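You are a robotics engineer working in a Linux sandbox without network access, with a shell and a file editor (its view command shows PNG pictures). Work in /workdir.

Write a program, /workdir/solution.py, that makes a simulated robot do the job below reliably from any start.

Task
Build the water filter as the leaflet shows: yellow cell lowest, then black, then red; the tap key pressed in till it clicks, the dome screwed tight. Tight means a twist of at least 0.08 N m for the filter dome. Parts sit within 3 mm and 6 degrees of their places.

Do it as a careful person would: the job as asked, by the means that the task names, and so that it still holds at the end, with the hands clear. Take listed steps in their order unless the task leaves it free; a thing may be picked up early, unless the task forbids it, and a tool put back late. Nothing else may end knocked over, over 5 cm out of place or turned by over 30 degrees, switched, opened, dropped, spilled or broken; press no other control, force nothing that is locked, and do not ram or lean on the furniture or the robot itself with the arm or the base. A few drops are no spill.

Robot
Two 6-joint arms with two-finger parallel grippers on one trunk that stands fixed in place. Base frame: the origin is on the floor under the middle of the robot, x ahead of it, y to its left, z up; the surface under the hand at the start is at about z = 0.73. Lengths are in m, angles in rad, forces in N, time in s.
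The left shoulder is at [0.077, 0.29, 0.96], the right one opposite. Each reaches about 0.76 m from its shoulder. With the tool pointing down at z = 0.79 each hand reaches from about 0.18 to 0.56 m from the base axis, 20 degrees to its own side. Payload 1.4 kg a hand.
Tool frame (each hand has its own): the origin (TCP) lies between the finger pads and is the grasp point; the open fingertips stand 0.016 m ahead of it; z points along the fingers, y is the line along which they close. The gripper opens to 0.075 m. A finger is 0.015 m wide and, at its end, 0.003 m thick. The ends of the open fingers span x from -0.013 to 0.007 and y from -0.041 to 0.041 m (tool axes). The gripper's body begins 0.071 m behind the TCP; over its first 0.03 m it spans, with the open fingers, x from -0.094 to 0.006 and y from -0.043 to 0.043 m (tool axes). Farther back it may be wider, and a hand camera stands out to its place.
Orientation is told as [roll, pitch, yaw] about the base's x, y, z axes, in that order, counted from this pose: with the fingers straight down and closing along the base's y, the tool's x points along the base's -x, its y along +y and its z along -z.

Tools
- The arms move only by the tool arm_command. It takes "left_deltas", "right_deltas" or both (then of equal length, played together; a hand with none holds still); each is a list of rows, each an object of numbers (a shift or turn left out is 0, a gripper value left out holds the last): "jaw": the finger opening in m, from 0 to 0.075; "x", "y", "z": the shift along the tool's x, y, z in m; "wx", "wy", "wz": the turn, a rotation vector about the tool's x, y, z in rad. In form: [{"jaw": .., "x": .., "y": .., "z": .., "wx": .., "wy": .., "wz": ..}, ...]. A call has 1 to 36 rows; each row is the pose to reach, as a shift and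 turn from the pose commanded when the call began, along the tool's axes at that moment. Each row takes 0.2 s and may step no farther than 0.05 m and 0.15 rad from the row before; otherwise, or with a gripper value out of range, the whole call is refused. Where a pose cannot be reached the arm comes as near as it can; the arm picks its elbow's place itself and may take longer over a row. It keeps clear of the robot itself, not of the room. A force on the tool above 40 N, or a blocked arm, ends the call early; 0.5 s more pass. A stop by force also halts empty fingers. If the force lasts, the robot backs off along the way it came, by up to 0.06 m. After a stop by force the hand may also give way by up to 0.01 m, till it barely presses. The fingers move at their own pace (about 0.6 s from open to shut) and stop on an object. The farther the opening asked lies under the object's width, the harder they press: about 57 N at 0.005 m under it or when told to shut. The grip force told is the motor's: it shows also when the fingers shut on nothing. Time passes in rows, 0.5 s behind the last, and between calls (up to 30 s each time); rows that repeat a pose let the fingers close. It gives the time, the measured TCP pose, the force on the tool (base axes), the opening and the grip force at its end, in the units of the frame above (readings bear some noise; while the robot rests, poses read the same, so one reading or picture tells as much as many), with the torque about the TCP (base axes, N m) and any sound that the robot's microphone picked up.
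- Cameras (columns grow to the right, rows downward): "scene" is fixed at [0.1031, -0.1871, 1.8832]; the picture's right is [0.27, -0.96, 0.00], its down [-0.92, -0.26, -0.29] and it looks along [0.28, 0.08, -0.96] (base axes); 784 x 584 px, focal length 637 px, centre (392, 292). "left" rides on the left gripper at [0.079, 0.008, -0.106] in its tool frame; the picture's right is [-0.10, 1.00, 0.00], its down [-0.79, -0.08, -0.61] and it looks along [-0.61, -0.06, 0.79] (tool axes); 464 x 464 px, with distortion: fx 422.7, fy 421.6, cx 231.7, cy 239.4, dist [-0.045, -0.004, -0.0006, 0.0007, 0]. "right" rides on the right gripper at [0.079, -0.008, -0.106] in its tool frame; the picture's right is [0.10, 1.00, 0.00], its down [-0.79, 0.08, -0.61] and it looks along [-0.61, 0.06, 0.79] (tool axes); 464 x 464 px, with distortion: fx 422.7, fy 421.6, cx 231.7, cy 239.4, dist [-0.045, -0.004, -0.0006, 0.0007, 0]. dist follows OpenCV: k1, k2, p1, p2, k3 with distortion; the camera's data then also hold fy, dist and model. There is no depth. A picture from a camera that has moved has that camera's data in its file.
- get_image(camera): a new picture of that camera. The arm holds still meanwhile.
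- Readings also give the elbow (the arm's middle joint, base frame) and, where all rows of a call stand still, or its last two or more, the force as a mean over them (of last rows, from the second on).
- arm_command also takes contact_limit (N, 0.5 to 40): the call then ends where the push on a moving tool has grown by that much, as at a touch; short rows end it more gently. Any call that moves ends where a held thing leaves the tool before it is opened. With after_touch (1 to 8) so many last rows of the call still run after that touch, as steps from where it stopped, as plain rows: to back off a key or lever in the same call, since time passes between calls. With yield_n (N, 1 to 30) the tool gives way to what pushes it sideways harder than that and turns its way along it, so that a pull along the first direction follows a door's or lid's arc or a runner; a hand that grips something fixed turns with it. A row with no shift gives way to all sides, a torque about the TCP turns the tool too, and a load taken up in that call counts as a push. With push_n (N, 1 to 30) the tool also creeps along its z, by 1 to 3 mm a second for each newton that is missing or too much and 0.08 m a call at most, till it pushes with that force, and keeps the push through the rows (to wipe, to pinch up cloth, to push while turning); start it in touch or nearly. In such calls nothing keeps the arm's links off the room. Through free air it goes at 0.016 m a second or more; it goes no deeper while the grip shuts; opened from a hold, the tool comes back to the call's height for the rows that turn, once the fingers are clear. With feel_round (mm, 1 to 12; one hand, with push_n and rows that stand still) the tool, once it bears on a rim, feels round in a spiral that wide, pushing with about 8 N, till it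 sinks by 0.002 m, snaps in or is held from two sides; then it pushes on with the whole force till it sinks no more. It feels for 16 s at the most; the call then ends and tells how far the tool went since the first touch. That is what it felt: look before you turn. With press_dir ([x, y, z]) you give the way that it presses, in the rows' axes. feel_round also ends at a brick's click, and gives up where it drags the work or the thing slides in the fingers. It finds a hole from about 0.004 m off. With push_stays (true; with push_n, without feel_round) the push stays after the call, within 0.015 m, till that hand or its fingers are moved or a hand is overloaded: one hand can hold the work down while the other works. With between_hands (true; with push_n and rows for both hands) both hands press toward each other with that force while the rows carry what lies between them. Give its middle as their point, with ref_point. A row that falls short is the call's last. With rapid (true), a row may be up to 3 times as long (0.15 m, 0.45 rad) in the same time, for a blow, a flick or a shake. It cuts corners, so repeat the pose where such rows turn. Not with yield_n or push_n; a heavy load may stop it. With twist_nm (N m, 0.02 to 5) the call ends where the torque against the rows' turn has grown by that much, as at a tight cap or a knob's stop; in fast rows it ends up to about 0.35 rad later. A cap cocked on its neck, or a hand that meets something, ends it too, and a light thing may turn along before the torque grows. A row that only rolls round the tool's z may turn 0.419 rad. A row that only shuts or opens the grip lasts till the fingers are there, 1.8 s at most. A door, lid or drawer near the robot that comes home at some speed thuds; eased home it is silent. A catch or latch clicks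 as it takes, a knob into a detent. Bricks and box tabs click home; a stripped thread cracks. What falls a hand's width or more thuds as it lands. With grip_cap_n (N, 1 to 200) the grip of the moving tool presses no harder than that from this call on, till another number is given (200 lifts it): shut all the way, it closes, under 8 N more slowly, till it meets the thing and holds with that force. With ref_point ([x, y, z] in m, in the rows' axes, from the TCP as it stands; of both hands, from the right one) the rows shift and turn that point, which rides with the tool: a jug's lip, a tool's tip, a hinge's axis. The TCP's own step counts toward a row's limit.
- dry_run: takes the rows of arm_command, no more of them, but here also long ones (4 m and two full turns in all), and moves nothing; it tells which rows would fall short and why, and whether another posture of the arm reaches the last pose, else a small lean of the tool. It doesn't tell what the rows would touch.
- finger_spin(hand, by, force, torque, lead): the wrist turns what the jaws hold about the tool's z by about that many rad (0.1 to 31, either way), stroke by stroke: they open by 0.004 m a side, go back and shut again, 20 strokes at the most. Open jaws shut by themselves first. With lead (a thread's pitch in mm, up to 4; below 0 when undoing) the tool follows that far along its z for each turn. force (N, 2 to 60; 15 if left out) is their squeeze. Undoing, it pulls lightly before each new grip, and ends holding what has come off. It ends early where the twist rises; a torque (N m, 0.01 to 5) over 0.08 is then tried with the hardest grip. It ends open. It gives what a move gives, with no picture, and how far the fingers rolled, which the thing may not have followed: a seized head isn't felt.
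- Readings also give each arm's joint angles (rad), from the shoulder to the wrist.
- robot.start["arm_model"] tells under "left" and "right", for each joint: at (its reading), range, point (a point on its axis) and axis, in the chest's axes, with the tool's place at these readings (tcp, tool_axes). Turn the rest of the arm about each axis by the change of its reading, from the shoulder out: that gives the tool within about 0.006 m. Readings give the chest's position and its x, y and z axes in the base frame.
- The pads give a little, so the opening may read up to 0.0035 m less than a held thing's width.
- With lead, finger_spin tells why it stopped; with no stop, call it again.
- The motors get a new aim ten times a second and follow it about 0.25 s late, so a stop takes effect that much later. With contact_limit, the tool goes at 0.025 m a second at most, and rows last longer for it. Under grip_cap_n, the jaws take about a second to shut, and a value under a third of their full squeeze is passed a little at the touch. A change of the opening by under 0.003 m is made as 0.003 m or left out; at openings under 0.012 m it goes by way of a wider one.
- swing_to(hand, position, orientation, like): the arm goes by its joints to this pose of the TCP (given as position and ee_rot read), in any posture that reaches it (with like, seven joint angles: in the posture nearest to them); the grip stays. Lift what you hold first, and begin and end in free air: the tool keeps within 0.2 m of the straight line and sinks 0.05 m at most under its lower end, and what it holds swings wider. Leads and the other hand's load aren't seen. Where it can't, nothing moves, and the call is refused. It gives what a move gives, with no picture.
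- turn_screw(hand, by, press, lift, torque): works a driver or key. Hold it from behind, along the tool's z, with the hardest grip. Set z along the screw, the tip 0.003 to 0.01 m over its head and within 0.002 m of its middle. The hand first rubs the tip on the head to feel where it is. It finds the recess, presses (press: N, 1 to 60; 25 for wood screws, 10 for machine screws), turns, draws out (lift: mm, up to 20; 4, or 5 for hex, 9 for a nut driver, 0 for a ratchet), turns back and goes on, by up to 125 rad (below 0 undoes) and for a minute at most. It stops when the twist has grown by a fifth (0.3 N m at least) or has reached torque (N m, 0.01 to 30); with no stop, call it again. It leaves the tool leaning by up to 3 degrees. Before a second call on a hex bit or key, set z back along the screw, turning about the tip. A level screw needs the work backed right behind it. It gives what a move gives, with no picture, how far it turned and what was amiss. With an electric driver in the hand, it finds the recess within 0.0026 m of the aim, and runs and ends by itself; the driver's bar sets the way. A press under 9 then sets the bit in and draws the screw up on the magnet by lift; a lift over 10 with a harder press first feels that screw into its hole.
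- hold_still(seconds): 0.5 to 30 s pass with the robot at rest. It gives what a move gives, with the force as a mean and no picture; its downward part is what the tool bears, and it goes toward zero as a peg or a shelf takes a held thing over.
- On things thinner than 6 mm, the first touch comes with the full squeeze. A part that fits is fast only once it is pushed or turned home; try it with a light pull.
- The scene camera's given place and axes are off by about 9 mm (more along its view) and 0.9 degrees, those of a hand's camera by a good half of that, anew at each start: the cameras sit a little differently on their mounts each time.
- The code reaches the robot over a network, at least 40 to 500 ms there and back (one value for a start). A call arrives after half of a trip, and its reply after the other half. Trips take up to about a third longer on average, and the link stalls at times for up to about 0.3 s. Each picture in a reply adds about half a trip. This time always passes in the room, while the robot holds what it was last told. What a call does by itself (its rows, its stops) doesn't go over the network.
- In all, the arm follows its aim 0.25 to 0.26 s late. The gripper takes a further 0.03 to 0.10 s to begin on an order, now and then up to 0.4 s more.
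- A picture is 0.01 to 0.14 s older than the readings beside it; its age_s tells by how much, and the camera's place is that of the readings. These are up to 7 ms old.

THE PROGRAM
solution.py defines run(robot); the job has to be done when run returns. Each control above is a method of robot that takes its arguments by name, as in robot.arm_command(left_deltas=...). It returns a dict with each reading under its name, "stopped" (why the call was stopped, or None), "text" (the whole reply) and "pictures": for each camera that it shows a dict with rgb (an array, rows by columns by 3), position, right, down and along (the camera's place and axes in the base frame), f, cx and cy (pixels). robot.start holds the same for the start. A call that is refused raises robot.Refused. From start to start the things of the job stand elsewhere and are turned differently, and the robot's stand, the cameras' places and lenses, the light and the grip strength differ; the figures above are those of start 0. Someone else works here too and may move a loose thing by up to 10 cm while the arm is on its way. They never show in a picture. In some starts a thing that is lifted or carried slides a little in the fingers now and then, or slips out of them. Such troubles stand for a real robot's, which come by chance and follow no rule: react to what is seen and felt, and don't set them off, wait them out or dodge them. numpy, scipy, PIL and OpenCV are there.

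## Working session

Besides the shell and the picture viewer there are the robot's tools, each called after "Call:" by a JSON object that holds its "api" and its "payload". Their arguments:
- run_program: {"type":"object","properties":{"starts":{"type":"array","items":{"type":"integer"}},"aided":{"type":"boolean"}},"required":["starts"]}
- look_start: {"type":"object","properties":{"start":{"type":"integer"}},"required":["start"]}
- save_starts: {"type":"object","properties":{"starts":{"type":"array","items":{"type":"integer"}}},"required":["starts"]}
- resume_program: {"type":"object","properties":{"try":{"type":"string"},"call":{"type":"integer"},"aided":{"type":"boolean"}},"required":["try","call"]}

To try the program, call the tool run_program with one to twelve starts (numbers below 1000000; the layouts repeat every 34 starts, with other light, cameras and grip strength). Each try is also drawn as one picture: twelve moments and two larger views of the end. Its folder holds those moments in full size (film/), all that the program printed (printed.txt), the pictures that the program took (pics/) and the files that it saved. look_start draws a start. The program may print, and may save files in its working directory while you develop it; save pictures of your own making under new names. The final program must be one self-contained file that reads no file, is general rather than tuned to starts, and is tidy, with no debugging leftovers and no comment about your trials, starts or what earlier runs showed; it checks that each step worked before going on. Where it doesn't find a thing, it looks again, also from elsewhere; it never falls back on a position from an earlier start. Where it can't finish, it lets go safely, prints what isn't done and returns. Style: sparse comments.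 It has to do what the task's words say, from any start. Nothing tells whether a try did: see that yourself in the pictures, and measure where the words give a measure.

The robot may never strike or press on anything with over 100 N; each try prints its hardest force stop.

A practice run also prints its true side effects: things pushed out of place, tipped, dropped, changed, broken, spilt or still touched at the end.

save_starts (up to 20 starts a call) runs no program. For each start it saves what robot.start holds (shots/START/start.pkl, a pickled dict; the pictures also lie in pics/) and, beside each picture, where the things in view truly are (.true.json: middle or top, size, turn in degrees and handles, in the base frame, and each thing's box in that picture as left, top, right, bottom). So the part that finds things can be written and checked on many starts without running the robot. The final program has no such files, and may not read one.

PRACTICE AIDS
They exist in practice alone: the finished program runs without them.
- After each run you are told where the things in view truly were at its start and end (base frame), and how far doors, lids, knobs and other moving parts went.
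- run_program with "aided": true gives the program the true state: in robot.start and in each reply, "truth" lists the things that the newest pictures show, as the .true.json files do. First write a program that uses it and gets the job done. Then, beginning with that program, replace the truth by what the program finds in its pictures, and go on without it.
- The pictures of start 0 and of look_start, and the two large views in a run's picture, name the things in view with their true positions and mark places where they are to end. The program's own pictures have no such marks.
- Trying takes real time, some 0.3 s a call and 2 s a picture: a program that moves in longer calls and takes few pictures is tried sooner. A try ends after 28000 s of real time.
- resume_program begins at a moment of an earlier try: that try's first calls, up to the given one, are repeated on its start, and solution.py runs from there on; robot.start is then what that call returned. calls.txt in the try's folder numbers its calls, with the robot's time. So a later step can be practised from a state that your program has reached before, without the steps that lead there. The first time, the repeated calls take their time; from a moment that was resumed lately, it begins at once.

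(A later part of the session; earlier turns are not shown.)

```bash
cd /workdir && cat dev/p1.py dev/p2.py
```

```text
"""Builds the water filter from its loose parts with two arms, guided by the cameras.

The arms' readings are off by millimetres and degrees, so the program calibrates both arms
against the parts it sees, and measures each held part and its seat again before joining them.
Lengths are in metres and poses are 4x4 matrices; the tables of shapes are in millimetres.
"""
import itertools
import math

import cv2
import numpy as np
from scipy.sparse.csgraph import dijkstra
from scipy.spatial.distance import cdist
from scipy.spatial.transform import Rotation

MM = 1e-3
X, Y, Z = np.eye(3)
BOARD, TABLE = 0.742, 0.730
FINGERS_DOWN = np.diag([-1.0, 1.0, -1.0])
WIDE = 0.075


class Failed(Exception):
    """A step did not work."""


# ---------------------------------------------------------------- poses

def norm(v):
    return np.linalg.norm(v, axis=-1)


def unit(v):
    return v / (norm(v)[..., None] + 1e-12)


def skew(v):
    return np.array([[0, -v[2], v[1]], [v[2], 0, -v[0]], [-v[1], v[0], 0]])


def turn(w):
    return cv2.Rodrigues(np.asarray(w, float))[0]


def turn_of(R):
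    return Rotation.from_matrix(R).as_rotvec()


def turn_onto(a, b):
    """The least turn that takes the direction a to the direction b."""
    axis = np.cross(a, b)
    return turn(unit(axis if norm(axis) > 1e-9 else np.cross(a, X + 0.3 * Y)) * math.atan2(norm(axis), a @ b))


def pose(p=(0, 0, 0), R=np.eye(3)):
    T = np.eye(4)
    T[:3, :3], T[:3, 3] = R, p
    return T


def inverse(T):
    return pose(-T[:3, :3].T @ T[:3, 3], T[:3, :3].T)


def apply(T, points):
    return points @ T[:3, :3].T + T[:3, 3]


def shifted(T, shift):
    return pose(T[:3, 3] + shift, T[:3, :3])


def nudged(T, d):
    return pose(T[:3, 3] + d[:3], turn(d[3:]) @ T[:3, :3])


def gap(A, B):
    """The shift and turn that take pose B to pose A."""
    return np.r_[A[:3, 3] - B[:3, 3], turn_of(A[:3, :3] @ B[:3, :3].T)]


def lever(r):
    """Carries a small shift and turn over to a point that lies r farther on."""
    L = np.eye(6)
    L[:3, 3:] = -skew(r)
    return L


def both(R):
    return np.kron(np.eye(2), R)


def aim(yaw, pitch):
    """A tool orientation with the fingers leaning by pitch from straight down towards yaw."""
    return turn(Z * yaw) @ turn(-Y * pitch) @ FINGERS_DOWN


def tilt_of(T):
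    return math.acos(np.clip(T[2, 2], -1, 1))


# ---------------------------------------------------------------- the arm as it truly is

class Linkage:
    """One arm's kinematics, with the errors between its readings and its true pose."""

    NEUTRAL = np.array([0, 0, math.pi / 2, math.pi / 2, math.pi / 2, 0])
    LOW = np.array([-2.58, -1.53, 0.33, -1.53, 0.04, -2.05])
    HIGH = np.array([3.0, 2.05, 3.05, 1.53, 3.1, 2.05])
    FLEX = np.array([0, 0.8, 0.1, 8.9, 19.8, 0]) * 1e-3
    LASH = np.array([-2.3, -0.3, 0, -0.1, -0.9, -0.5]) * 1e-3
    # joint offsets, shift and tilt of the shoulder, shift and turn of the camera, extra flex
    USUAL = np.r_[-4, -2, 0, -10, -15, 0, 0, 0, 0, 0, -12, 0, np.zeros(12)] * 1e-3
    SPREAD = np.r_[7, 13, 10, 38, 24, 30, 8, 4, 4, 4, 8, 3, 4.5, 4.5, 4.5, 8, 8, 8,
                   0.01, 0.3, 0.3, 2, 4, 0.01] * 1e-3

    def __init__(self, side):
        self.side = side
        s = self.sign = 1 if side == "left" else -1
        self.axes = np.array([-s * Z, Y, Y, Y, s * X, s * Z])
        self.pivots = np.array([[0.06, 0, 0.919], [0.08, 0, 0.96], [0.08, 0, 1.224], [0.325, 0, 1.284],
                                [0.3645, 0, 1.21], [0.325, 0, 1.1746]]) + 0.3 * s * Y
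        self.rest = pose([0.281, 0.3 * s, 1.0437], FINGERS_DOWN)
        self.twists = np.zeros((6, 4, 4))
        for twist, axis, pivot in zip(self.twists, self.axes, self.pivots):
            twist[:3, :3], twist[:3, 3] = skew(axis), -np.cross(axis, pivot)
        self.camera_rest = pose([0.0792, 0.0077 * s, -0.1073],
                                turn(Z * s * 0.0977) @ turn(-Y * 0.659) @ turn(Z * math.pi / 2))
        self.errors = self.USUAL.copy()

    def links(self, q):
        angle = (q - self.NEUTRAL)[..., None, None]
        T = np.eye(4) + np.sin(angle) * self.twists + (1 - np.cos(angle)) * (self.twists @ self.twists)
        for i in range(1, 6):
            T[..., i, :, :] = T[..., i - 1, :, :] @ T[..., i, :, :]
        return T

    def joint_lines(self, links):
        R = links[..., :3, :3]
        return (R @ self.pivots[..., None])[..., 0] + links[..., :3, 3], (R @ self.axes[..., None])[..., 0]

    def nominal(self, q):
        return self.links(q)[..., 5, :, :] @ self.rest

    def weight(self, q):
        """The torques that the links' weight puts on the joints."""
        links = self.links(q)
        P, A = self.joint_lines(links)
        hand = apply(links[5] @ self.rest, np.array([[-0.044, 0, -0.1562], [-0.039, 0, -0.0912]]))
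        centres = np.vstack([(P[1] + P[2]) / 2, (P[2] + P[3]) / 2, P[4], hand])
        borne = np.triu(np.ones((6, 6)))[:, 1:] * [1.3, 0.9, 0.45, 0.4, 0.6] * 9.81
        moment = borne @ centres - borne.sum(1)[:, None] * P
        return A[:, 1] * moment[:, 0] - A[:, 0] * moment[:, 1]

    def slip(self, weight, way):
        return self.errors[:6] + (self.FLEX + self.errors[18:]) * weight + self.LASH * way

    def shoulder(self):
        R = turn(self.errors[9:12])
        return pose(self.errors[6:9] + self.pivots[0] - R @ self.pivots[0], R)

    def mount(self):
        return nudged(self.camera_rest, self.errors[12:18])

    def tool(self, q, way=0):
        return self.shoulder() @ self.nominal(q + self.slip(self.weight(q), way))

    def camera(self, q, way, weight):
        """The camera's true pose and how each of the errors moves it."""
        links = self.shoulder() @ self.links(q + self.slip(weight, way))
        P, A = self.joint_lines(links)
        tool = links[5] @ self.rest
        T = tool @ self.mount()
        joints = np.vstack([np.cross(A, T[:3, 3] - P).T, A.T])
        return T, np.hstack([joints, lever(T[:3, 3] - P[0]), both(tool[:3, :3]), joints * weight])

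    def solve_nominal(self, T):
        x, z = T[:3, 0], T[:3, 2]
        wrist = T[:3, 3] - 0.1663 * z - 0.044 * x - [0.06, 0.3 * self.sign, 0.96]
        azimuth = math.atan2(wrist[1], wrist[0])
        c, s = math.cos(azimuth), math.sin(azimuth)
        lean = math.atan2(c * z[0] + s * z[1], -z[2])
        out = math.hypot(wrist[0], wrist[1]) - 0.02 - 0.074 * math.sin(lean)
        up = wrist[2] + 0.074 * math.cos(lean)
        upper, fore = 0.264, math.hypot(0.245, 0.06)
        bend = (out * out + up * up - upper * upper - fore * fore) / (2 * upper * fore)
        if abs(bend) >= 1:
            return None
        bend = math.acos(bend)
        q2 = math.atan2(out, up) - math.atan2(fore * math.sin(bend), upper + fore * math.cos(bend))
        q3 = bend + math.atan2(0.06, 0.245)
        q5 = math.pi / 2 + self.sign * math.asin(np.clip(c * z[1] - s * z[0], -1, 1))
        ahead = np.array([c * math.cos(lean), s * math.cos(lean), math.sin(lean)])
        q6 = math.atan2(-ahead @ T[:3, 1], -ahead @ x) * self.sign
        return np.array([-self.sign * azimuth, q2, q3, math.pi - lean - q2 - q3, q5, q6])

    def solve(self, T, margin=0.03):
        """The readings at which the tool truly has the pose T, or None if it is out of reach."""
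        q = self.solve_nominal(inverse(self.shoulder()) @ T)
        if q is None:
            return None
        q = q - self.slip(self.weight(q - self.errors[:6]), 0)
        return q if self.leeway(q) > margin else None

    def leeway(self, q):
        return min((q - self.LOW).min(), (self.HIGH - q).min())


# ---------------------------------------------------------------- shapes

COLOURS = ("white", "glass", "blue", "yellow", "red", "black")


class Shape:
    """A part as upright tubes (colour, inner and outer radius, bottom, top, x, y) and its visible edges.

    rims are circles (radius, height, x), sides are cones (radius and height of both ends, x)
    whose outline shows, lines are chains of corners, and cap is a rounded top (radius, base, height).
    """

    def __init__(self, tubes, rims=(), sides=(), lines=(), cap=()):
        def table(rows, width):
            return np.array([list(row) + [0] * (width - len(row)) for row in rows], float).reshape(-1, width) * MM

        self.colours = np.array([COLOURS.index(tube[0]) for tube in tubes], int)
        self.tubes = table([tube[1:] for tube in tubes], 6)
        self.opaque = self.tubes[self.colours != COLOURS.index("glass")]
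        self.rims, self.sides, self.cap = table(rims, 3), table(sides, 5), np.array(cap) * MM
        self.lines = [(a, b) for chain in lines for a, b in itertools.pairwise(np.array(chain) * MM)]
        ring = np.exp(1j * np.arange(16) * math.pi / 8)
        self.hull = np.array([[x + r * c.real, y + r * c.imag, z] for _, r, low, high, x, y in self.tubes
                              for z in (low, high) for c in ring]).reshape(-1, 3)
        self.height = self.tubes[:, 3].max(initial=0)
        self.radius = norm(self.hull[:, :2]).max(initial=0)
        self.girth = self.tubes[:, 1].max(initial=0)
        self.middle = Z * self.height / 2
        self.round = not self.lines and not self.tubes[:, 4:].any()

    def edges(self, eye, spacing):
        """Points on the edges seen from eye, and the edges' directions there."""
        points, ways = [], []

        def line(a, b):
            n = int(np.clip(norm(np.cross(b - a, unit(a - eye))) / spacing, 1, 30))
            points.append(a + (b - a) * (np.arange(n)[:, None] + 0.5) / n)
            ways.append(np.tile(unit(b - a), (n, 1)))

        for r, z, x in self.rims:
            n = int(np.clip(2 * math.pi * r / spacing, 12, 110))
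            c = np.exp(2j * math.pi * np.arange(n) / n)
            points.append(np.c_[x + r * c.real, r * c.imag, np.full(n, z)])
            ways.append(np.c_[-c.imag, c.real, np.zeros(n)])
        for r0, z0, r1, z1, x in self.sides:
            level = complex(eye[0] - x, eye[1])
            cos = (r0 + (r1 - r0) * (eye[2] - z0) / (z1 - z0)) / (abs(level) + 1e-9)
            for sign in (-1, 1) if abs(cos) < 0.97 else ():
                c = level / abs(level) * complex(cos, sign * math.sqrt(1 - cos * cos))
                line(np.array([x + r0 * c.real, r0 * c.imag, z0]), np.array([x + r1 * c.real, r1 * c.imag, z1]))
        for a, b in self.lines:
            line(a, b)
        if len(self.cap):
            r, z, h = self.cap
            scale = np.array([r, r, h])
            e = (eye - Z * z) / scale
            c = np.exp(2j * math.pi * np.linspace(0, 1, int(np.clip(2 * math.pi * r / spacing, 12, 110)), False))
            u, v = turn_onto(Z, unit(e))[:, :2].T
            circle = e / (e @ e) + math.sqrt(max(1 - 1 / (e @ e), 0)) * (np.outer(c.real, u) + np.outer(c.imag, v))
            points.append((circle * scale + Z * z)[circle[:, 2] > 0])
            ways.append(unit(np.cross(e, circle) * scale)[circle[:, 2] > 0])
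        return np.vstack(points), np.vstack(ways)

    def distance(self, points):
        inner, outer, low, high, x, y = self.tubes.T
        r = np.hypot(points[..., :1] - x, points[..., 1:2] - y)
        across = np.maximum(r - outer, np.where(inner > 0, inner - r, -1))
        along = np.maximum(points[..., 2:] - high, low - points[..., 2:])
        return np.where((across > 0) & (along > 0), np.hypot(across, along), np.maximum(across, along)).min(-1)


def entries(tubes, eye, rays, shrink=0.0):
    """At which multiple of each ray it first enters each tube; infinite for a miss."""
    inner, outer, low, high, x, y = tubes.T
    dx, dy, dz = rays.T[..., None] + 1e-12
    flat = dx * dx + dy * dy
    nearest = ((x - eye[0]) * dx + (y - eye[1]) * dy) / flat
    passing = (x - eye[0]) ** 2 + (y - eye[1]) ** 2 - nearest * nearest * flat
    within = np.sqrt(np.maximum((outer - shrink) ** 2 - passing, 0) / flat)
    hollow = np.sqrt(np.maximum(np.where(inner > 0, inner + shrink, 0) ** 2 - passing, 0) / flat)
    a, b = (low + shrink - eye[2]) / dz, (high - shrink - eye[2]) / dz
    first = np.maximum(np.maximum(np.minimum(a, b), nearest - within), 0)
    first = np.where(abs(first - nearest) < hollow, nearest + hollow, first)
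    return np.where(first < np.minimum(np.maximum(a, b), nearest + within), first, np.inf)


def cell(colour):
    return Shape([(colour, 0, 16.5, 0, 20)], [(16.3, 19.7), (16.3, 0.3)], [(16.4, 2, 16.4, 18)])


def paddle(x):
    half = [(11.7, 20.5), (14.8, 35.5), (14.2, 38.4), (11.5, 39.8)]
    return [(x, -y, z) for y, z in half] + [(x, y, z) for y, z in half[::-1]]


TAP = np.array([-0.1, 0, 0.0575])
SHAPES = {
    "tank": Shape(
        [("white", 0, 74, 0, 18), ("white", 0, 70, 18, 22), ("glass", 66.5, 70, 22, 125),
         ("white", 7.05, 12.1, 36, 57.5, -100), ("white", 0, 7, 36, 50, -82), ("white", 0, 7, 36, 50, -73)],
        [(74.2, 0.5), (74.2, 18), (70, 22), (28.5, 25), (70, 125), (66.5, 124.6),
         (7.05, 57.4, -100), (12.1, 57, -100), (12.1, 36.3, -100)],
        [(70, 25, 70, 122), (12.1, 38, 12.1, 55, -100)]),
    "key": Shape(
        [("blue", 0, 6.6, 0, 16), ("blue", 0, 10.5, 16, 20), ("blue", 0, 4, 30, 39, 0, -10.8),
         ("blue", 0, 4, 30, 39, 0, 10.8)] + [("blue", 0, 4, 20, 40, 0, y) for y in (-8, -4, 0, 4, 8)],
        [(6.4, 0.3), (10.5, 16.2), (10.5, 19.8)], [(6.6, 1, 6.6, 15)], [paddle(-3.8), paddle(3.8)]),
    "case": Shape(
        [("white", 0, 27.3, 0, 21), ("white", 0, 7, 21, 47)],
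        [(27.3, 20.7), (27.3, 1.2), (7, 46)], [(7, 23, 7, 44), (27.3, 3, 27.3, 19)]),
    "deck": Shape(
        [("white", 21, 66, 0, 8), ("white", 21, 75.2, 8, 12.8), ("white", 71.1, 75.2, 8, 20.5),
         ("white", 21, 25, 8, 26.5)],
        [(75.2, 20.7), (71.1, 19), (75.2, 8), (71.2, 12.8), (25, 12.9), (21, 26.1), (25, 26.4)]),
    "sleeve": Shape(
        [("white", 17.3, 24.6, 52.4, 65), ("glass", 17.3, 20.6, 0, 52.4)],
        [(24.6, 64.9), (24.6, 52.4), (17.3, 63.5), (20.8, 2.7)], [(20.6, 4, 20.6, 50), (24.6, 54, 24.6, 64)]),
    "yellow": cell("yellow"),
    "black": cell("black"),
    "red": cell("red"),
    "dome": Shape(
        [("blue", 0, 29, 0, 20.7), ("white", 0, 29, 20.7, 38), ("white", 0, 26.3, 38, 46),
         ("white", 0, 19, 46, 53.5), ("white", 0, 10, 53.5, 57.6)],
        [(29, 0.3), (29, 20.7)], [(29, 2, 29, 36)], cap=(29, 37, 22)),
    "ring": Shape(
        [("glass", 66.5, 70, 0, 68), ("blue", 66.5, 70.2, 68, 77.7), ("glass", 66.5, 70, 77.7, 85)],
        [(70, 1), (69.8, 85), (70.2, 68), (70.2, 77.7)], [(70, 2, 70, 65)]),
    "lid": Shape(
        [("white", 0, 66, 0, 8), ("white", 0, 73.5, 8, 12), ("blue", 0, 10.5, 12, 26), ("blue", 0, 12.5, 26, 38.5)],
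        [(73.5, 11.5), (12.9, 35.5)], [(10, 14, 12.9, 34)]),
}
FINGER_OUTLINE = np.array([(-48.9, 2.2, -33.4), (-15.8, 0.1, 3.8), (-5.1, 0.2, 16.3), (5.5, 0.1, 16),
                           (6.2, 2.9, 15.6), (6.1, 7.7, -11.3), (6.9, 24.3, -53)])
FINGER_TIP = [*FINGER_OUTLINE[1:6], (6, 0, -11), (-29, 1, -11), (-24, 7, -11)]
FINGER_ROOT = [(6, 0, -11), (6, 7.7, -11), (-29, 1, -11), (-24, 7, -11), (7, 24.3, -53), (7, 24, -71), (7, 2, -71),
               (-80, 3, -68), (-70, 22, -68)]
RACK = np.array([(10, y, z) for y in (-70, 70) for z in (-67, -90)]) * MM


def on_fingers(corners, opening):
    """Corners of one finger, in millimetres from its pad, on both fingers in the tool's frame."""
    return [(np.array(corners) + Y * opening / MM / 2) * [1, side, 1] for side in (-1, 1)]


# ---------------------------------------------------------------- pictures

def ramp(value, nothing, full):
    return np.clip((value - nothing) / (full - nothing), 0, 1)


def sample(image, pixels):
    pixels = pixels.astype(np.float32)
    return cv2.remap(image, pixels[..., 0], pixels[..., 1], cv2.INTER_LINEAR)


class Match:
    """Where a shape was found in a picture, how well it fits, and what that says about its pose."""

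    def __init__(self, T, edges=0.0, colour=0.0, shown=0.0, evidence=None, doubt=None):
        self.pose, self.edges, self.colour, self.shown = T, edges, colour, shown
        self.evidence, self.doubt = evidence, doubt
        self.quality = (edges + colour) / 2


class Shot:
    """A picture prepared for finding shapes in it, taken by a camera with the pose self.camera."""

    PAD, BINS = 170, 8

    def __init__(self, picture, camera):
        self.camera = camera
        self.focal = np.array([picture["f"], picture.get("fy", picture["f"])])
        self.centre = np.array([picture["cx"], picture["cy"]])
        self.dist = picture.get("dist", np.zeros(5))
        rgb = cv2.GaussianBlur(picture["rgb"].astype(np.float32), (0, 0), 0.8)
        self.size = np.array(rgb.shape[1::-1])
        self.masked = np.zeros(rgb.shape[:2], np.uint8)
        self.screens = []
        light = cv2.GaussianBlur(rgb.mean(2), (0, 0), 2)[..., None] + 12
        mixed = rgb @ np.array([[0.33, 0.33, 0.33], [0.9, 0, -0.9], [-0.45, 0.9, -0.45]], np.float32).T
        self.slope = [cv2.Sobel(mixed, -1, 1 - i, i) / 8 / light for i in (0, 1)]
        r, g, b = np.moveaxis(np.log(cv2.GaussianBlur(rgb, (0, 0), 0.6) + 3), 2, 0)
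        warm, level = r - b, g - np.percentile(g, 80)
        plain = ramp(warm, -0.65, -0.4) * ramp(r - g, 0.6, 0.4)
        self.colours = np.array([
            plain * ramp(warm - 0.15 * level, 0.42, 0.22) * ramp(level, -1.0, -0.6),
            plain * ramp(warm, 0.4, 0.15) * ramp(level, -1.3, -0.9),
            ramp(warm, -0.3, -0.6),
            ramp(g - b, 0.42, 0.65) * ramp(r - g, 0.5, 0.35),
            ramp(r - g, 0.45, 0.7),
            plain * ramp(warm, 0.55, 0.25) * ramp(level, -0.35, -0.75)])
        self.cache = {}

    def pixels(self, points):
        local = (points - self.camera[:3, 3]) @ self.camera[:3, :3]
        x, y = np.moveaxis(local[..., :2] / np.maximum(local[..., 2:], 0.005), -1, 0)
        k1, k2, p1, p2 = self.dist[:4]
        r2 = np.minimum(x * x + y * y, 2)
        radial = 1 + k1 * r2 + k2 * r2 * r2
        bent = [x * radial + 2 * p1 * x * y + p2 * (r2 + 2 * x * x), y * radial + p1 * (r2 + 2 * y * y) + 2 * p2 * x * y]
        return np.stack(bent, -1) * self.focal + self.centre

    def depth(self, points):
        return (points - self.camera[:3, 3]) @ self.camera[:3, 2]

    def in_picture(self, pixels, border=3):
        return ((pixels > border) & (pixels < self.size - 1 - border)).all(-1)

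    def unmasked(self, pixels):
        ok = self.in_picture(pixels)
        ok[ok] = self.masked[pixels[ok, 1].astype(int), pixels[ok, 0].astype(int)] == 0
        return ok

    def mask(self, points, margin):
        outline = cv2.convexHull(np.clip(self.pixels(points), -3000, 3000).astype(np.int32))
        cv2.fillConvexPoly(self.masked, outline, 1)
        cv2.polylines(self.masked, [outline], True, 1, 2 * margin)
        self.cache.clear()

    def mask_balls(self, centres, radii):
        for pixel, depth, radius in zip(self.pixels(centres), self.depth(centres), radii):
            if depth > radius and self.in_picture(pixel, -300):
                cv2.circle(self.masked, pixel.astype(int).tolist(), int(radius * self.focal[0] / depth) + 2, 1, -1)
        self.cache.clear()

    def mask_fingers(self, tool, opening, own=True):
        for piece in (FINGER_TIP, FINGER_ROOT):
            for corners in on_fingers(piece, opening):
                self.mask(apply(tool, corners * MM), 4)
        if own:
            self.mask(apply(tool, RACK), 4)

    def unscreened(self, points, own):
        """Which points no other part hides."""
        ok, eye = self.depth(points) > 0.02, self.camera[:3, 3]
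        for shape, T in self.screens:
            if shape is not own:
                local = (eye - T[:3, 3]) @ T[:3, :3]
                ok &= entries(shape.opaque, local, (points - eye) @ T[:3, :3], 0.3 * MM).min(1) > 1
        return ok

    def outline(self, shape, T):
        """The shape's edge points that should show, with their pixels and the edges' normals."""
        eye = (self.camera[:3, 3] - T[:3, 3]) @ T[:3, :3]
        spacing = norm(eye - shape.middle) / self.focal[0] * (3 if self.focal[0] > 500 else 5)
        points, ways = shape.edges(eye, spacing)
        free = entries(shape.opaque, eye, points - eye, 0.7 * MM).min(1, initial=np.inf) > 1
        points, ways = apply(T, points[free]), ways[free] @ T[:3, :3].T
        pixels = self.pixels(points)
        along = unit(self.pixels(points + 1e-4 * ways) - pixels)
        return points, pixels, np.c_[-along[:, 1], along[:, 0]], self.unscreened(points, shape)

    def patches(self, shape, T):
        """Pixels on and just around the shape, the colour to look at there, and its weight for or against."""
        eye = (self.camera[:3, 3] - T[:3, 3]) @ T[:3, :3]
        ahead = unit(shape.middle - eye)
        across = turn_onto(Z, ahead)[:, :2]
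        flat = ((shape.hull - eye) @ across) / np.maximum((shape.hull - eye) @ ahead, 0.02)[:, None]
        low, high, n = flat.min(0), flat.max(0), 22
        grid = np.stack(np.meshgrid(*np.linspace(low - 0.12 * (high - low), high + 0.12 * (high - low), n).T), -1)
        rays = ahead + grid.reshape(-1, 2) @ across.T
        hits = entries(shape.tubes, eye, rays)
        hit = np.isfinite(hits.min(1))
        colour = np.where(hit, shape.colours[(hits + (shape.colours == COLOURS.index("glass"))).argmin(1)], -1)
        points = apply(T, eye + rays * np.where(hit, hits.min(1), norm(shape.middle - eye))[:, None])
        pixels, colours, weights = [], [], []
        at, ok = self.pixels(points), self.unscreened(points, shape)
        for c in np.unique(colour[hit]):
            inside = colour == c
            near = cv2.dilate(inside.reshape(n, n).astype(np.uint8), np.ones((5, 5))).ravel() > 0
            around = near & ~hit if c < 2 else near & ~inside
            for chosen, weight in ((inside, 1.0), (around, -0.5 if c < 2 else -1.0)):
                pixels.append(at[chosen & ok])
                colours.append(np.full((chosen & ok).sum(), c))
                weights.append(np.full((chosen & ok).sum(), weight * (0.5 if c == 1 else 1) / max(chosen.sum(), 4)))
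        weights = np.concatenate(weights)
        return np.vstack(pixels), np.concatenate(colours), weights / (abs(weights).sum() + 1e-9)

    def maps(self, slack):
        """For each edge direction and colour, how much speaks for it within slack pixels."""
        if slack not in self.cache:
            gx, gy = self.slope
            xx, yy, xy = (gx * gx).sum(2), (gy * gy).sum(2), (gx * gy).sum(2)
            strength, angle = np.sqrt(xx + yy), np.arctan2(2 * xy, xx - yy)
            kernel = cv2.getStructuringElement(cv2.MORPH_ELLIPSE, (2 * slack - 1,) * 2)
            edges = np.array([
                cv2.GaussianBlur(cv2.dilate(ramp(strength * ramp(np.cos(angle - 2 * math.pi * i / self.BINS), 0.2, 0.85),
                                                 0.012, 0.05), kernel), (0, 0), 0.5 * slack)
                for i in range(self.BINS)])
            edges = edges - 0.5 * np.roll(edges, self.BINS // 2, 0) - 0.25
            colours = [cv2.GaussianBlur(c, (0, 0), 0.6 * slack) - 0.5 for c in self.colours]
            stack = np.concatenate([edges, colours]) * (self.masked == 0)
            self.cache[slack] = np.pad(stack.astype(np.float32), [(0, 0)] + [(self.PAD, self.PAD)] * 2)
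        return self.cache[slack]

    def slide(self, shape, T, reach, slack):
        """The best shift of the shape's image within reach pixels, and its score."""
        _, pixels, normals, ok = self.outline(shape, T)
        bins = np.round(np.arctan2(normals[ok, 1], normals[ok, 0]) * self.BINS / math.pi).astype(int) % self.BINS
        pixels, weights = pixels[ok], np.full(len(bins), 1 / len(ok))
        if len(shape.tubes):
            at, colours, votes = self.patches(shape, T)
            pixels, bins, weights = np.vstack([pixels, at]), np.r_[bins, colours + self.BINS], np.r_[weights, votes]
        step = max(1, round(0.7 * slack))
        reach = math.ceil(min(reach, 76) / step) * step
        shifts = np.arange(-reach, reach + 1, step)
        maps, total = self.maps(slack), np.zeros((len(shifts),) * 2, np.float32)
        ok = self.in_picture(pixels, -80)
        for (u, v), c, w in zip(np.round(pixels[ok]).astype(int) + self.PAD, bins[ok], weights[ok].astype(np.float32)):
            total += w * maps[c, v - reach:v + reach + 1:step, u - reach:u + reach + 1:step]
        row, column = np.unravel_index(total.argmax(), total.shape)
        return np.array([shifts[column], shifts[row]]), total[row, column]

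    def sensitivity(self, points, normals, origin):
        """How far each point's image moves along its normal for a small shift and turn about origin."""
        local = (points - self.camera[:3, 3]) @ self.camera[:3, :3]
        g = np.c_[normals, -(normals * local[:, :2]).sum(1) / local[:, 2]] * self.focal[0] / local[:, 2:]
        g = g @ self.camera[:3, :3].T
        return np.c_[g, np.cross(points - origin, g)]

    def image_doubt(self, shape, T, doubt):
        J = self.sensitivity(np.tile(apply(T, shape.middle), (2, 1)), np.eye(2), T[:3, 3])
        return J, J @ doubt @ J.T + 0.01 * np.eye(2)

    def moved_by(self, shape, T, shift, doubt):
        """The likeliest pose at which the shape's image lies shifted by so many pixels."""
        goal = self.pixels(apply(T, shape.middle)) + shift
        for _ in range(3):
            J, spread = self.image_doubt(shape, T, doubt)
            T = nudged(T, doubt @ J.T @ np.linalg.solve(spread, goal - self.pixels(apply(T, shape.middle))))
        return T

    def nearest_edges(self, pixels, normals, reach):
        """For each point, how far along its normal the likeliest edge lies, and how distinct it is."""
        offsets = np.arange(-reach - 1, reach + 1.1, 0.5)
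        gx, gy = (sample(s, pixels[:, None] + offsets[:, None] * normals[:, None]) for s in self.slope)
        nx, ny = normals.T[..., None, None]
        edge = np.maximum(norm(gx * nx + gy * ny) - norm(gx * ny - gy * nx), 0)
        peaks = (edge[:, 1:-1] >= edge[:, :-2]) & (edge[:, 1:-1] > edge[:, 2:])
        appeal = peaks * np.sqrt(edge[:, 1:-1]) * np.exp(-0.7 * (offsets[1:-1] / reach) ** 2)
        i, j = np.arange(len(pixels)), appeal.argmax(1) + 1
        a, b, c = edge[i, j - 1], edge[i, j], edge[i, j + 1]
        fine = np.clip(0.25 * (a - c) / (a - 2 * b + c - 1e-9), -0.25, 0.25)
        return offsets[j] + fine, ramp(b, 0.008, 0.04) * (appeal.max(1) > 0)

    def polish(self, shape, T, expected, doubt, reaches=(3, 2, 2)):
        """Fits the shape's edges, beginning at the pose T."""
        prior = np.linalg.inv(doubt + 1e-10 * np.eye(6))
        for reach in reaches:
            points, pixels, normals, ok = self.outline(shape, T)
            ok &= self.unmasked(pixels)
            if ok.sum() < 10:
                return Match(T)
            miss, distinct = self.nearest_edges(pixels[ok], normals[ok], reach)
            J = self.sensitivity(points[ok], normals[ok], T[:3, 3])
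            step, astray = np.zeros(6), gap(T, expected)
            for scale in (reach, reach / 2, reach / 3, max(reach / 4, 0.5)):
                w = distinct / (1 + ((miss - J @ step) / scale) ** 2) * min(6, 300 / ok.sum())
                H = J.T @ (J * w[:, None])
                step = np.linalg.solve(H + prior, J.T @ (w * miss) - prior @ astray)
            T, miss = nudged(T, step), miss - J @ step
        edges = colour = (distinct * ramp(abs(miss), 1.8, 0.8)).mean()
        if len(shape.tubes):
            at, colours, votes = self.patches(shape, T)
            seen = self.unmasked(at)
            found = self.colours[colours[seen], at[seen, 1].round().astype(int), at[seen, 0].round().astype(int)]
            colour = votes[seen] @ found / (votes[seen].clip(0).sum() + 1e-3)
        evidence = np.linalg.qr(np.c_[J, -miss] * np.sqrt(w)[:, None], mode="r")[:6]
        return Match(T, edges, colour, ok.mean(), evidence, np.linalg.inv(H + prior))

    def shows(self, colour, pixel, reach, size):
        (u0, v0), (u1, v1) = np.maximum([pixel - reach - size, pixel + reach + size], 0).astype(int)
        return self.colours[colour, v0:v1, u0:u1].sum() > 0.2 * size * size

    def find(self, shape, guesses, doubt, keep=3, allowed=None):
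        """The best fit of the shape near any of the guessed poses, each as uncertain as doubt."""
        tried = []
        for T in guesses:
            middle = apply(T, shape.middle)
            if self.depth(middle) < 0.05:
                continue
            size = max(shape.radius, 0.01) * self.focal[0] / self.depth(middle)
            reach = 3 * math.sqrt(np.linalg.eigvalsh(self.image_doubt(shape, T, doubt)[1])[1]) + 2
            if not self.in_picture(self.pixels(middle), -min(reach + size / 2, 110)):
                continue
            if len(set(shape.colours)) == 1 and not self.shows(shape.colours[0], self.pixels(middle), reach, size):
                continue
            slack = 1 if size < 25 or self.focal[0] > 500 or reach < 6 else 2 if size < 50 or reach < 15 else 4
            tried.append((*self.slide(shape, T, reach, slack), slack, T))
        matches = [Match(None)]
        for shift, _, slack, expected in sorted(tried, key=lambda t: -t[1]):
            T = self.moved_by(shape, expected, shift, doubt)
            if allowed and not allowed(T):
                continue
            T = self.moved_by(shape, T, self.slide(shape, T, 3 * slack, slack)[0], doubt)
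            matches.append(self.polish(shape, T, expected, doubt, (2 * slack + 1, slack + 2, 3, 2, 2)))
            if len(matches) > keep:
                break
        return max(matches, key=lambda m: m.quality * min(1, 0.4 + m.shown))
```

```bash
cd /workdir && cat dev/p3.py dev/p4.py
```

```text
# ---------------------------------------------------------------- what is where

def doubt_of(across, up, tilt, spin):
    return np.diag(np.array([across, across, up, tilt, tilt, spin]) ** 2)


STANDING = doubt_of(0.02, 0.0002, 0.002, 0.001)
ANYHOW = doubt_of(0.02, 0.005, 0.2, 0.2)


def resting(shape, spot, R=np.eye(3), floor=BOARD):
    """The pose of a part turned by R that has its middle over spot and rests on the floor."""
    p = np.r_[spot[:2], 0] - R @ shape.middle
    return pose([p[0], p[1], floor - (shape.hull @ R[2]).min()], R)


class Thing:
    """A part for as long as it stays at one place."""

    def __init__(self, name, T, doubt):
        self.name, self.shape = name, SHAPES[name]
        self.pose = self.assumed = T
        self.spread = self.doubt = doubt
        self.seen = self.missed = 0

    @property
    def middle(self):
        return apply(self.pose, self.shape.middle)


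class View:
    """The posture at which a picture was taken, and what was found in it."""

    def __init__(self, arm=None, q=None, way=None):
        self.arm, self.q, self.way = arm, q, way
        self.weight = arm.weight(q) if arm else None
        self.sightings = []


class World:
    """Estimates the places of the parts together with the errors of both arms and of the scene camera."""

    JOINT_NOISE = np.array([0.7, 0.7, 0.7, 1.2, 1.2, 1.2]) * 1e-3
    SCENE_SPREAD = np.array([0.01, 0.01, 0.015, 0.016, 0.016, 0.016])
    FIT_NOISE = np.array([0.2 * MM] * 3 + [0.003] * 3)

    def __init__(self, arms, scene):
        self.arms, self.scene, self.scene_errors = arms, scene, np.zeros(6)
        self.things, self.views, self.slots = {}, [], {}
        self.middle = np.array([0.43, 0.0])
        self.adjust()

    def camera(self, view):
        """A view's camera pose, the unknowns it depends on, how it does, and its own noise."""
        if view.arm is None:
            return nudged(self.scene, self.scene_errors), self.slots["scene"], np.eye(6), np.zeros((6, 6))
        T, J = view.arm.camera(view.q, view.way, view.weight)
        return T, self.slots[view.arm], J, J[:, :6] * self.JOINT_NOISE

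    def note(self, view, camera, thing, match):
        """Records a match; thing is None for the hand's own fingers."""
        E = np.c_[match.evidence[:, :6] @ both(camera[:3, :3]), match.evidence[:, 6]]
        view.sightings.append((thing, inverse(camera) @ match.pose, E))
        if view not in self.views:
            self.views.append(view)
            del self.views[24:-40]

    def add_view(self, view, H, b):
        camera, slot, J, noise = self.camera(view)
        rows = np.zeros((len(view.sightings), 6, len(b) + 1))
        shared, own = np.zeros((len(rows) * 6, 6)), np.eye(len(rows) * 6)
        for k, (thing, relative, E) in enumerate(view.sightings):
            T = thing.pose if thing else camera @ inverse(view.arm.mount())
            rows[k, :, -1] = r = E[:, :6] @ gap(inverse(camera) @ T, relative) + E[:, 6]
            by_thing = E[:, :6] @ both(camera[:3, :3].T)
            by_camera = -by_thing @ lever(T[:3, 3] - camera[:3, 3])
            block = slice(6 * k, 6 * k + 6)
            if thing:
                rows[k][:, self.slots[thing]] = by_thing
                rows[k][:, slot] = by_camera @ J
                shared[block] = by_camera @ noise
            else:
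                rows[k][:, slot[12:18]] = by_camera @ J[:, 12:18]
            alone = np.eye(6) + (by_thing * self.FIT_NOISE ** 2) @ by_thing.T
            surprise = r @ np.linalg.solve(alone + shared[block] @ shared[block].T, r)
            own[block, block] = alone * (1 + surprise / 8) * (1 if thing else 4)
        rows = np.linalg.solve(np.linalg.cholesky(own + shared @ shared.T), rows.reshape(len(own), -1))
        used = np.flatnonzero(rows[:, :-1].any(0))
        H[np.ix_(used, used)] += rows[:, used].T @ rows[:, used]
        b[used] += rows[:, used].T @ rows[:, -1]

    def adjust(self, rounds=6):
        things = list(dict.fromkeys(s[0] for view in self.views for s in view.sightings if s[0]))
        sizes = [len(arm.errors) for arm in self.arms] + [6] * (1 + len(things))
        ends = np.cumsum(sizes)
        self.slots = {key: np.arange(end - size, end)
                      for key, size, end in zip([*self.arms, "scene", *things], sizes, ends)}
        for _ in range(rounds):
            H, b = np.zeros((ends[-1], ends[-1])), np.zeros(ends[-1])
            priors = [(np.diag(arm.SPREAD ** 2), arm.errors - arm.USUAL) for arm in self.arms]
            priors += [(np.diag(self.SCENE_SPREAD ** 2), self.scene_errors)]
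            priors += [(thing.spread, gap(thing.pose, thing.assumed)) for thing in things]
            for slot, (spread, astray) in zip(self.slots.values(), priors):
                H[np.ix_(slot, slot)] = firmness = np.linalg.inv(spread)
                b[slot] = firmness @ astray
            for view in self.views:
                self.add_view(view, H, b)
            self.doubt = np.linalg.inv(H)
            step = -self.doubt @ b
            for arm in self.arms:
                arm.errors = arm.errors + step[self.slots[arm]]
            self.scene_errors = self.scene_errors + step[self.slots["scene"]]
            for thing in things:
                slot = self.slots[thing]
                thing.pose, thing.doubt = nudged(thing.pose, step[slot]), self.doubt[np.ix_(slot, slot)]
            if step @ H @ step < 0.3:
                break

    def seeming_doubt(self, view, T, thing=None):
        """How uncertain a pose is as seen from a view: by the camera's errors and by the thing's own."""
        camera, slot, J, noise = self.camera(view)
        L = -lever(T[:3, 3] - camera[:3, 3])
        J, extra = L @ J, L @ noise @ noise.T @ L.T + np.diag(self.FIT_NOISE ** 2)
        if thing in self.slots:
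            J, slot = np.c_[J, np.eye(6)], np.r_[slot, self.slots[thing]]
        elif thing:
            extra = extra + thing.doubt
        return J @ self.doubt[np.ix_(slot, slot)] @ J.T + extra

    def finger_sightings(self, arm):
        return sum(thing is None for view in self.views if view.arm is arm for thing, _, _ in view.sightings)

    def see_fingers(self, shot, view, opening):
        mount = view.arm.mount()
        tool = shot.camera @ inverse(mount)
        slot = self.slots[view.arm][12:18]
        L = both(tool[:3, :3]) @ lever(-mount[:3, 3])
        doubt = L @ self.doubt[np.ix_(slot, slot)] @ L.T + np.diag(self.FIT_NOISE ** 2) * 4
        depths = (-2, -1, 0, 1, 2) if doubt[:3, :3].trace() > (3 * MM) ** 2 else (0,)
        match = shot.find(Shape([], lines=on_fingers(FINGER_OUTLINE, opening)),
                          [shifted(tool, shot.camera[:3, 2] * 4 * MM * d) for d in depths], doubt)
        if match.edges > 0.45:
            self.note(view, shot.camera, None, match)
            self.adjust()
            shot.camera = self.camera(view)[0]
        return match

    def screen(self, shot):
        shot.screens = [(thing.shape, thing.pose) for thing in self.things.values()]

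    def recognise(self, shot, view, thing):
        """Looks for a known thing where it is expected."""
        doubt = self.seeming_doubt(view, thing.pose, thing) * 2
        match = shot.find(thing.shape, [thing.pose], doubt)
        if match.shown > 0.25 and convincing(thing.name, match):
            self.note(view, shot.camera, thing, match)
            thing.seen, thing.missed = thing.seen + 1, 0
            return match
        return None

    def recognise_all(self, shot, view, skip=()):
        """Refines the camera's pose and the things' places by all that the picture shows."""
        matches = {}
        self.screen(shot)
        for thing in sorted(self.things.values(), key=lambda t: -t.shape.girth):
            if thing.name not in skip and (match := self.recognise(shot, view, thing)):
                matches[thing.name] = match
                if norm(shot.pixels(apply(match.pose, thing.shape.middle)) - shot.pixels(thing.middle)) > 4:
                    self.refresh(shot, view)
        self.refresh(shot, view)
        return matches

    def refresh(self, shot, view):
        self.adjust()
        shot.camera = self.camera(view)[0]
        self.screen(shot)

    def spots(self, near=None, within=0.0):
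        """Places at which to look for a part: all over the work top, or around a point."""
        grid = np.array(list(itertools.product(np.arange(0.19, 0.76, 0.06), np.arange(-0.6, 0.62, 0.06))))
        if near is not None:
            grid = grid - grid.mean(0) + near[:2]
            grid = grid[norm(grid - near[:2]) < within + 0.045]
        if "tank" in self.things:
            offset = grid - self.things["tank"].pose[:2, 3]
            grid = grid[(offset[:, 0] > -0.25) & (offset[:, 0] < 0.18) & (offset[:, 1] > -0.54) & (offset[:, 1] < 0.48)]
        return grid

    def vacant(self, name, T):
        shape = SHAPES[name]
        middle = apply(T, shape.middle)
        return all(norm((middle - other.middle)[:2]) > shape.girth + other.shape.girth - 0.008
                   for other in self.things.values() if other.name != name)

    def seek(self, shot, view, name, spots):
        """The best match for a part that lies as it usually does on one of the spots."""
        shape = SHAPES[name]
        turns = [turn(Z * a * math.pi / 8) @ turn(Y * 1.885) for a in range(16)] if name == "key" else [np.eye(3)]
        ahead = shot.camera[:3, 3] + shot.camera[:3, 2] * min(1, 1.3 * (shot.camera[2, 3] - BOARD))
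        doubt = self.seeming_doubt(view, pose(ahead)) + usual_spread(name)
        return shot.find(shape, [resting(shape, spot, R) for spot in spots for R in turns], doubt, 6,
                         lambda T: self.vacant(name, T))

    def discover(self, shot, view, names, near=None, within=0.0):
        """Finds those of the named parts that the picture shows plainly, the plainest first."""
        matches = {}
        while names := [name for name in names if name not in self.things]:
            for name in names:
                if name not in matches or not self.vacant(name, matches[name].pose):
                    matches[name] = self.seek(shot, view, name, self.spots(near, within))
            names = [name for name in names if matches[name].shown > 0.5 and plain(name, matches[name])]
            if names:
                name = max(names, key=lambda n: matches[n].quality + SHAPES[n].girth)
                thing = self.things[name] = Thing(name, matches[name].pose, usual_spread(name))
                thing.pose = thing.assumed = settled(name, thing.pose)
                thing.seen = 1
                self.note(view, shot.camera, thing, matches[name])
                self.screen(shot)
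        self.adjust()


def usual_spread(name):
    return STANDING + doubt_of(0, 0, 0, {"key": 0.2, "tank": 0.05}.get(name, 0))


def settled(name, T):
    """The pose in which a part usually rests that is nearest to T."""
    if name == "key":
        R = turn(Z * math.atan2(T[1, 2], T[0, 2])) @ turn(Y * 1.885)
    else:
        R = turn_onto(T[:3, 2], Z) @ T[:3, :3]
    return resting(SHAPES[name], apply(T, SHAPES[name].middle), R)


def convincing(name, match):
    return match.edges > 0.3 and match.quality > 0.42


def plain(name, match):
    return match.edges > 0.45 and match.colour > 0.3 and match.quality > 0.55


# ---------------------------------------------------------------- moving the arms

JOINTS = [0, 1, 3, 4, 5, 6]


def between(A, B, stride, swing):
    """Poses on the straight way from A to B, without A."""
    d = gap(B, A)
    n = max(1, math.ceil(norm(d[:3]) / stride), math.ceil(norm(d[3:]) / swing))
    return [nudged(A, d * i / n) for i in range(1, n + 1)]


class Arm(Linkage):
    """Drives one arm's soft joints to true poses, making up for their friction."""

    STIFFNESS = np.array([80, 80, 80, 12, 12, 12])
    FRICTION = np.array([5, 9, 6, 7, 7, 6]) * 1e-3
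    FINE = np.array([0.6, 0.6, 0.6, 1.2, 1.2, 2]) * 1e-3

    def __init__(self, robot, side):
        super().__init__(side)
        self.robot = robot
        self.q, self.way, self.drive, self.offset = None, np.zeros(6), np.zeros(6), np.zeros(3)
        self.held, self.jaw, self.other, self.heard = None, WIDE, None, ""
        self.read(robot.start)
        self.command = self.nominal(self.q)

    def read(self, reply):
        q = np.array(reply[self.side + "_joint angles"])[JOINTS]
        if self.q is not None:
            self.way = np.clip(self.way + (q - self.q) / 0.003, -1, 1)
        self.q, self.opening = q, reply[self.side + "_grip_width"]

    @property
    def pose(self):
        return self.tool(self.q, self.way)

    def jacobian(self, q):
        links = self.links(q)
        P, A = self.joint_lines(links)
        return np.vstack([np.cross(A, (links[5] @ self.rest)[:3, 3] - P).T, A.T])

    def strain(self):
        """How far the joints lie behind their command."""
        q = self.solve_nominal(self.command)
        return np.zeros(6) if q is None else q - self.q

    def wrench(self):
        """The force and torque with which the tool presses, from the joints' strain."""
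        scale = 1 / (self.STIFFNESS * self.FRICTION)
        J = self.jacobian(self.q).T * scale[:, None]
        torque = self.STIFFNESS * self.strain()
        return np.linalg.solve(J.T @ J + np.diag([1e-3] * 3 + [4] * 3), J.T @ (torque * scale))

    def send(self, commands, **options):
        """Plays joint commands, a row each. Tells why the arm stopped short, if it did."""
        poses = []
        for T in self.nominal(np.clip(commands, self.LOW, self.HIGH)):
            poses += between(poses[-1] if poses else self.command, T, 0.048, 0.145)
        while poses:
            batch, poses = poses[:36], poses[36:]
            steps = [gap(inverse(self.command) @ T, np.eye(4)).tolist() for T in batch]
            rows = [dict(zip(("x", "y", "z", "wx", "wy", "wz"), step), jaw=self.jaw) for step in steps]
            reply = self.robot.arm_command(**{self.side + "_deltas": rows}, **options)
            self.read(reply)
            self.other.read(reply)
            self.heard += reply["text"]
            stopped = reply["stopped"] or "out of reach" in reply["text"]
            self.command = self.nominal(self.q) if stopped else batch[-1]
            if stopped:
                self.drive[:] = 0
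                return stopped
        return None

    def follow(self, postures, push=np.zeros(6), **options):
        """Moves the joints through the postures, pressing with a force and torque (or one for each posture)."""
        commands, mark = [], self.q.copy()
        for q, load in zip(postures, np.broadcast_to(push, (len(postures), 6))):
            turned = abs(q - mark) > self.FINE
            self.drive = np.where(turned, np.sign(q - mark), self.drive)
            mark = np.where(turned, q, mark)
            commands.append(q + self.drive * self.FRICTION + self.jacobian(q).T @ load / self.STIFFNESS)
        return self.send(commands, **options)

    def line(self, *poses, stride=0.02, swing=0.1):
        """Postures on the straight ways from the present pose through the given ones."""
        corners = [self.pose] + [shifted(T, self.offset) for T in poses]
        postures = [self.solve(T, 0) for A, B in itertools.pairwise(corners) for T in between(A, B, stride, swing)]
        if any(q is None for q in postures):
            raise Failed("out of reach")
        return postures

    def glide(self, *poses, stride=0.02):
        if self.follow(self.line(*poses, stride=stride)):
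            raise Failed("the arm met something")

    def settle(self, T, back=Z, within=1.2 * MM, tries=3):
        """Brings the free tool to T, with fresh run-ups from the direction back where one move isn't exact enough."""
        self.glide(shifted(T, 0.008 * back), T, stride=0.008)
        for _ in range(tries):
            miss = gap(T, self.pose)[:3]
            if norm(miss) < within:
                break
            self.offset = np.clip(self.offset + 0.6 * miss, -0.006, 0.006)
            self.glide(*[shifted(T, 0.012 * back)] * 2, T, stride=0.0065)

    def set_jaw(self, opening, rows=3, **options):
        self.jaw = float(np.clip(opening, 0, WIDE))
        return self.send([self.q] * rows, **options)


class Body:
    """Balls that cover an arm, for keeping it clear of things."""

    LINKS = [(1, 0.08, 1.06, 0.04), (1, 0.08, 1.15, 0.04), (1, 0.08, 1.224, 0.05), (2, 0.13, 1.284, 0.045),
             (2, 0.2, 1.284, 0.035), (2, 0.26, 1.284, 0.035), (2, 0.325, 1.284, 0.043), (3, 0.365, 1.265, 0.04),
             (3, 0.385, 1.21, 0.04), (4, 0.325, 1.21, 0.042), (5, 0.325, 1.165, 0.036)]
    HAND = [(x, y, -87, 17) for x in (-79, -56, -33, -10) for y in (-36, -12, 12, 36)] + \
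           [(x, 0, -122, 11) for x in (0, 20, 40, 60)] + [(86, 0, -115, 20)]
    FINGER = [(4.5, 1.4, 14.8, 1.5), (-4, 1.4, 14.8, 1.5), (4, 2.2, 8, 2.2), (-9, 2.2, 8, 2.2), (3.5, 2.8, 0, 2.8),
              (-16, 2.8, 0, 2.8), (2.5, 3.8, -11, 3.8), (-11, 3.8, -11, 3.8), (-24, 3.8, -11, 3.8)] + \
             [(6 - r - share * width, r + 0.5, z, r) for z, r, width in ((-22, 6, 33), (-35, 8.5, 40), (-50, 11.5, 48), (-64, 12, 74))
              for share in (0, 0.5, 1)]

    def __init__(self, arm, opening, held=None):
        self.arm = arm
        links = np.array(self.LINKS)
        self.link, self.on_link = links[:, 0].astype(int), np.c_[links[:, 1], np.full(len(links), 0.3 * arm.sign), links[:, 2]]
        finger = np.array(self.FINGER)
        balls = [np.array(self.HAND) * MM] + [np.c_[c, finger[:, 3]] * MM for c in on_fingers(finger[:, :3], opening)]
        if held:
            balls.append(np.c_[apply(held.pose, held.shape.hull[::2]), np.full(len(held.shape.hull[::2]), 2 * MM)])
        self.on_tool = np.vstack(balls)[:, :3]
        self.radii = np.r_[links[:, 3], np.vstack(balls)[:, 3]]
        self.tips = np.r_[np.zeros(len(links), bool), self.on_tool[:, 2] > -0.04]

    def centres(self, postures):
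        arm = self.arm
        links = arm.shoulder() @ arm.links(postures + arm.slip(arm.weight(postures[len(postures) // 2]), 0))
        carriers, tool = links[:, self.link], links[:, 5] @ arm.rest
        on_link = (carriers[..., :3, :3] @ self.on_link[..., None])[..., 0] + carriers[..., :3, 3]
        return np.concatenate([on_link, self.on_tool @ tool[:, :3, :3].transpose(0, 2, 1) + tool[:, None, :3, 3]], 1)


class Room:
    """What one arm has to keep clear of: the furniture, the parts and the other arm.

    The fingertips need no margin from the parts named in snug, nor then from the board.
    """

    def __init__(self, world, arm, opening=None, held=None, ignore=(), snug=(), alone=False):
        self.arm, self.body = arm, Body(arm, max(arm.opening, arm.jaw) if opening is None else opening, held)
        self.things = [thing for thing in world.things.values() if thing.name not in ignore]
        self.middle, self.snug = world.middle, snug
        other = Body(arm.other, arm.other.opening, arm.other.held)
        self.others = None if alone else (other.centres(arm.other.q[None])[0], other.radii)

    def clearance(self, postures):
        centres, radii = self.body.centres(np.array(postures)), self.body.radii
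        give = np.broadcast_to(self.body.tips * 0.015 * bool(self.snug), centres.shape[:2])
        x, y, z = np.moveaxis(centres, -1, 0)
        ahead, aside = x - self.middle[0], y - self.middle[1]
        back_lip = np.maximum(0.146 - ahead, z - 0.755) + give / 2
        leaflet = np.maximum((0.16 + (z - TABLE) * 0.45 - ahead) * 0.9, aside + 0.08)
        towel = np.maximum(aside + 0.6, z - 0.82)
        own_stand = np.maximum(x - 0.19, z - 0.9)
        own_trunk = np.maximum(x - 0.1, abs(y) - 0.15)
        free = np.minimum.reduce([z - BOARD + give, back_lip, leaflet, towel, own_stand, own_trunk,
                                  0.485 - aside, 0.32 - ahead])
        for thing in self.things:
            near = norm(centres - thing.middle) < thing.shape.radius + thing.shape.height / 2 + radii + 0.03
            apart = thing.shape.distance(apply(inverse(thing.pose), centres[near]))
            free[near] = np.minimum(free[near], apart + give[near] * (thing.name in self.snug))
        free = (free - radii).min(1)
        if self.others is not None:
            points, sizes = self.others
            close = norm(np.clip(points, centres.min((0, 1)), centres.max((0, 1))) - points) < 0.13
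            if close.any():
                apart = cdist(centres.reshape(-1, 3), points[close]) - sizes[close]
                free = np.minimum(free, (apart.min(1).reshape(len(free), -1) - radii).min(1) - 0.012)
        return free

    def route(self, goal, margin, rng):
        """A short chain of postures to the goal that keeps the margin, or as much of it as its ends do."""
        lengths = np.array([0.4, 0.45, 0.35, 0.2, 0.2, 0.08])
        nodes = np.array([self.arm.q, goal])
        ends = np.minimum(self.clearance(nodes) - 1.5 * MM, margin)

        def passable(a, b):
            q = np.linspace(a, b, 2 + int(norm((b - a) * lengths) / 0.008))
            needed = np.minimum((ends + 0.2 * norm((q[:, None] - nodes[:2]) * lengths)).min(1), margin)
            return (self.clearance(q[::3]) >= needed[::3]).all() and (self.clearance(q) >= needed).all()

        if passable(*nodes):
            return list(nodes)
        known = {(0, 1): False}
        for spread in (0.15, 0.25, 0.35, 0.5, 0.7):
            share = np.clip(rng.uniform(-0.3, 1.3, (70, 1)), 0, 1)
            more = nodes[0] + share * (goal - nodes[0]) + rng.normal(size=(70, 6)) * spread * [0.6, 1, 1, 1, 0.5, 0.4]
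            more = np.clip(more + [0, -0.6 * spread, 0, 0, 0, 0], self.arm.LOW + 0.1, self.arm.HIGH - 0.1)
            nodes = np.vstack([nodes, more[self.clearance(more) > margin]])
            cost = cdist(nodes * lengths, nodes * lengths) + 0.02
            for _ in range(60):
                for (i, j), ok in known.items():
                    cost[i, j] = cost[j, i] = cost[i, j] * ok
                before = dijkstra(cost, indices=1, return_predecessors=True)[1]
                chain = [0]
                while before[chain[-1]] >= 0:
                    chain.append(before[chain[-1]])
                if chain[-1] != 1:
                    break
                for edge in map(tuple, map(sorted, itertools.pairwise(chain))):
                    if edge not in known:
                        known[edge] = passable(*nodes[list(edge)])
                    if not known[edge]:
                        break
                else:
                    return list(nodes[chain])
        raise Failed("no free way for the arm")


def paced(arm, chain, pace):
    """Postures along a chain, a row apart, that ease off towards its end."""
    fine = np.vstack([np.linspace(a, b, 25)[1:] for a, b in itertools.pairwise(chain)])
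    fine = np.vstack([chain[0], fine])
    T = arm.nominal(fine)
    turned = Rotation.from_matrix(T[1:, :3, :3] @ T[:-1, :3, :3].transpose(0, 2, 1)).magnitude()
    rows = np.maximum.reduce([norm(np.diff(T[:, :3, 3], axis=0)) / 0.04, turned / 0.13, abs(np.diff(fine, axis=0)).max(1) / 0.16])
    along = np.r_[0, np.cumsum(rows / pace)]
    marks = np.linspace(0, along[-1], math.ceil(along[-1]) + 1)
    marks = np.r_[marks[1:-1], along[-1] - min(0.25, along[-1] / 4), along[-1]]
    return list(np.array([np.interp(marks, along, column) for column in fine.T]).T)
```

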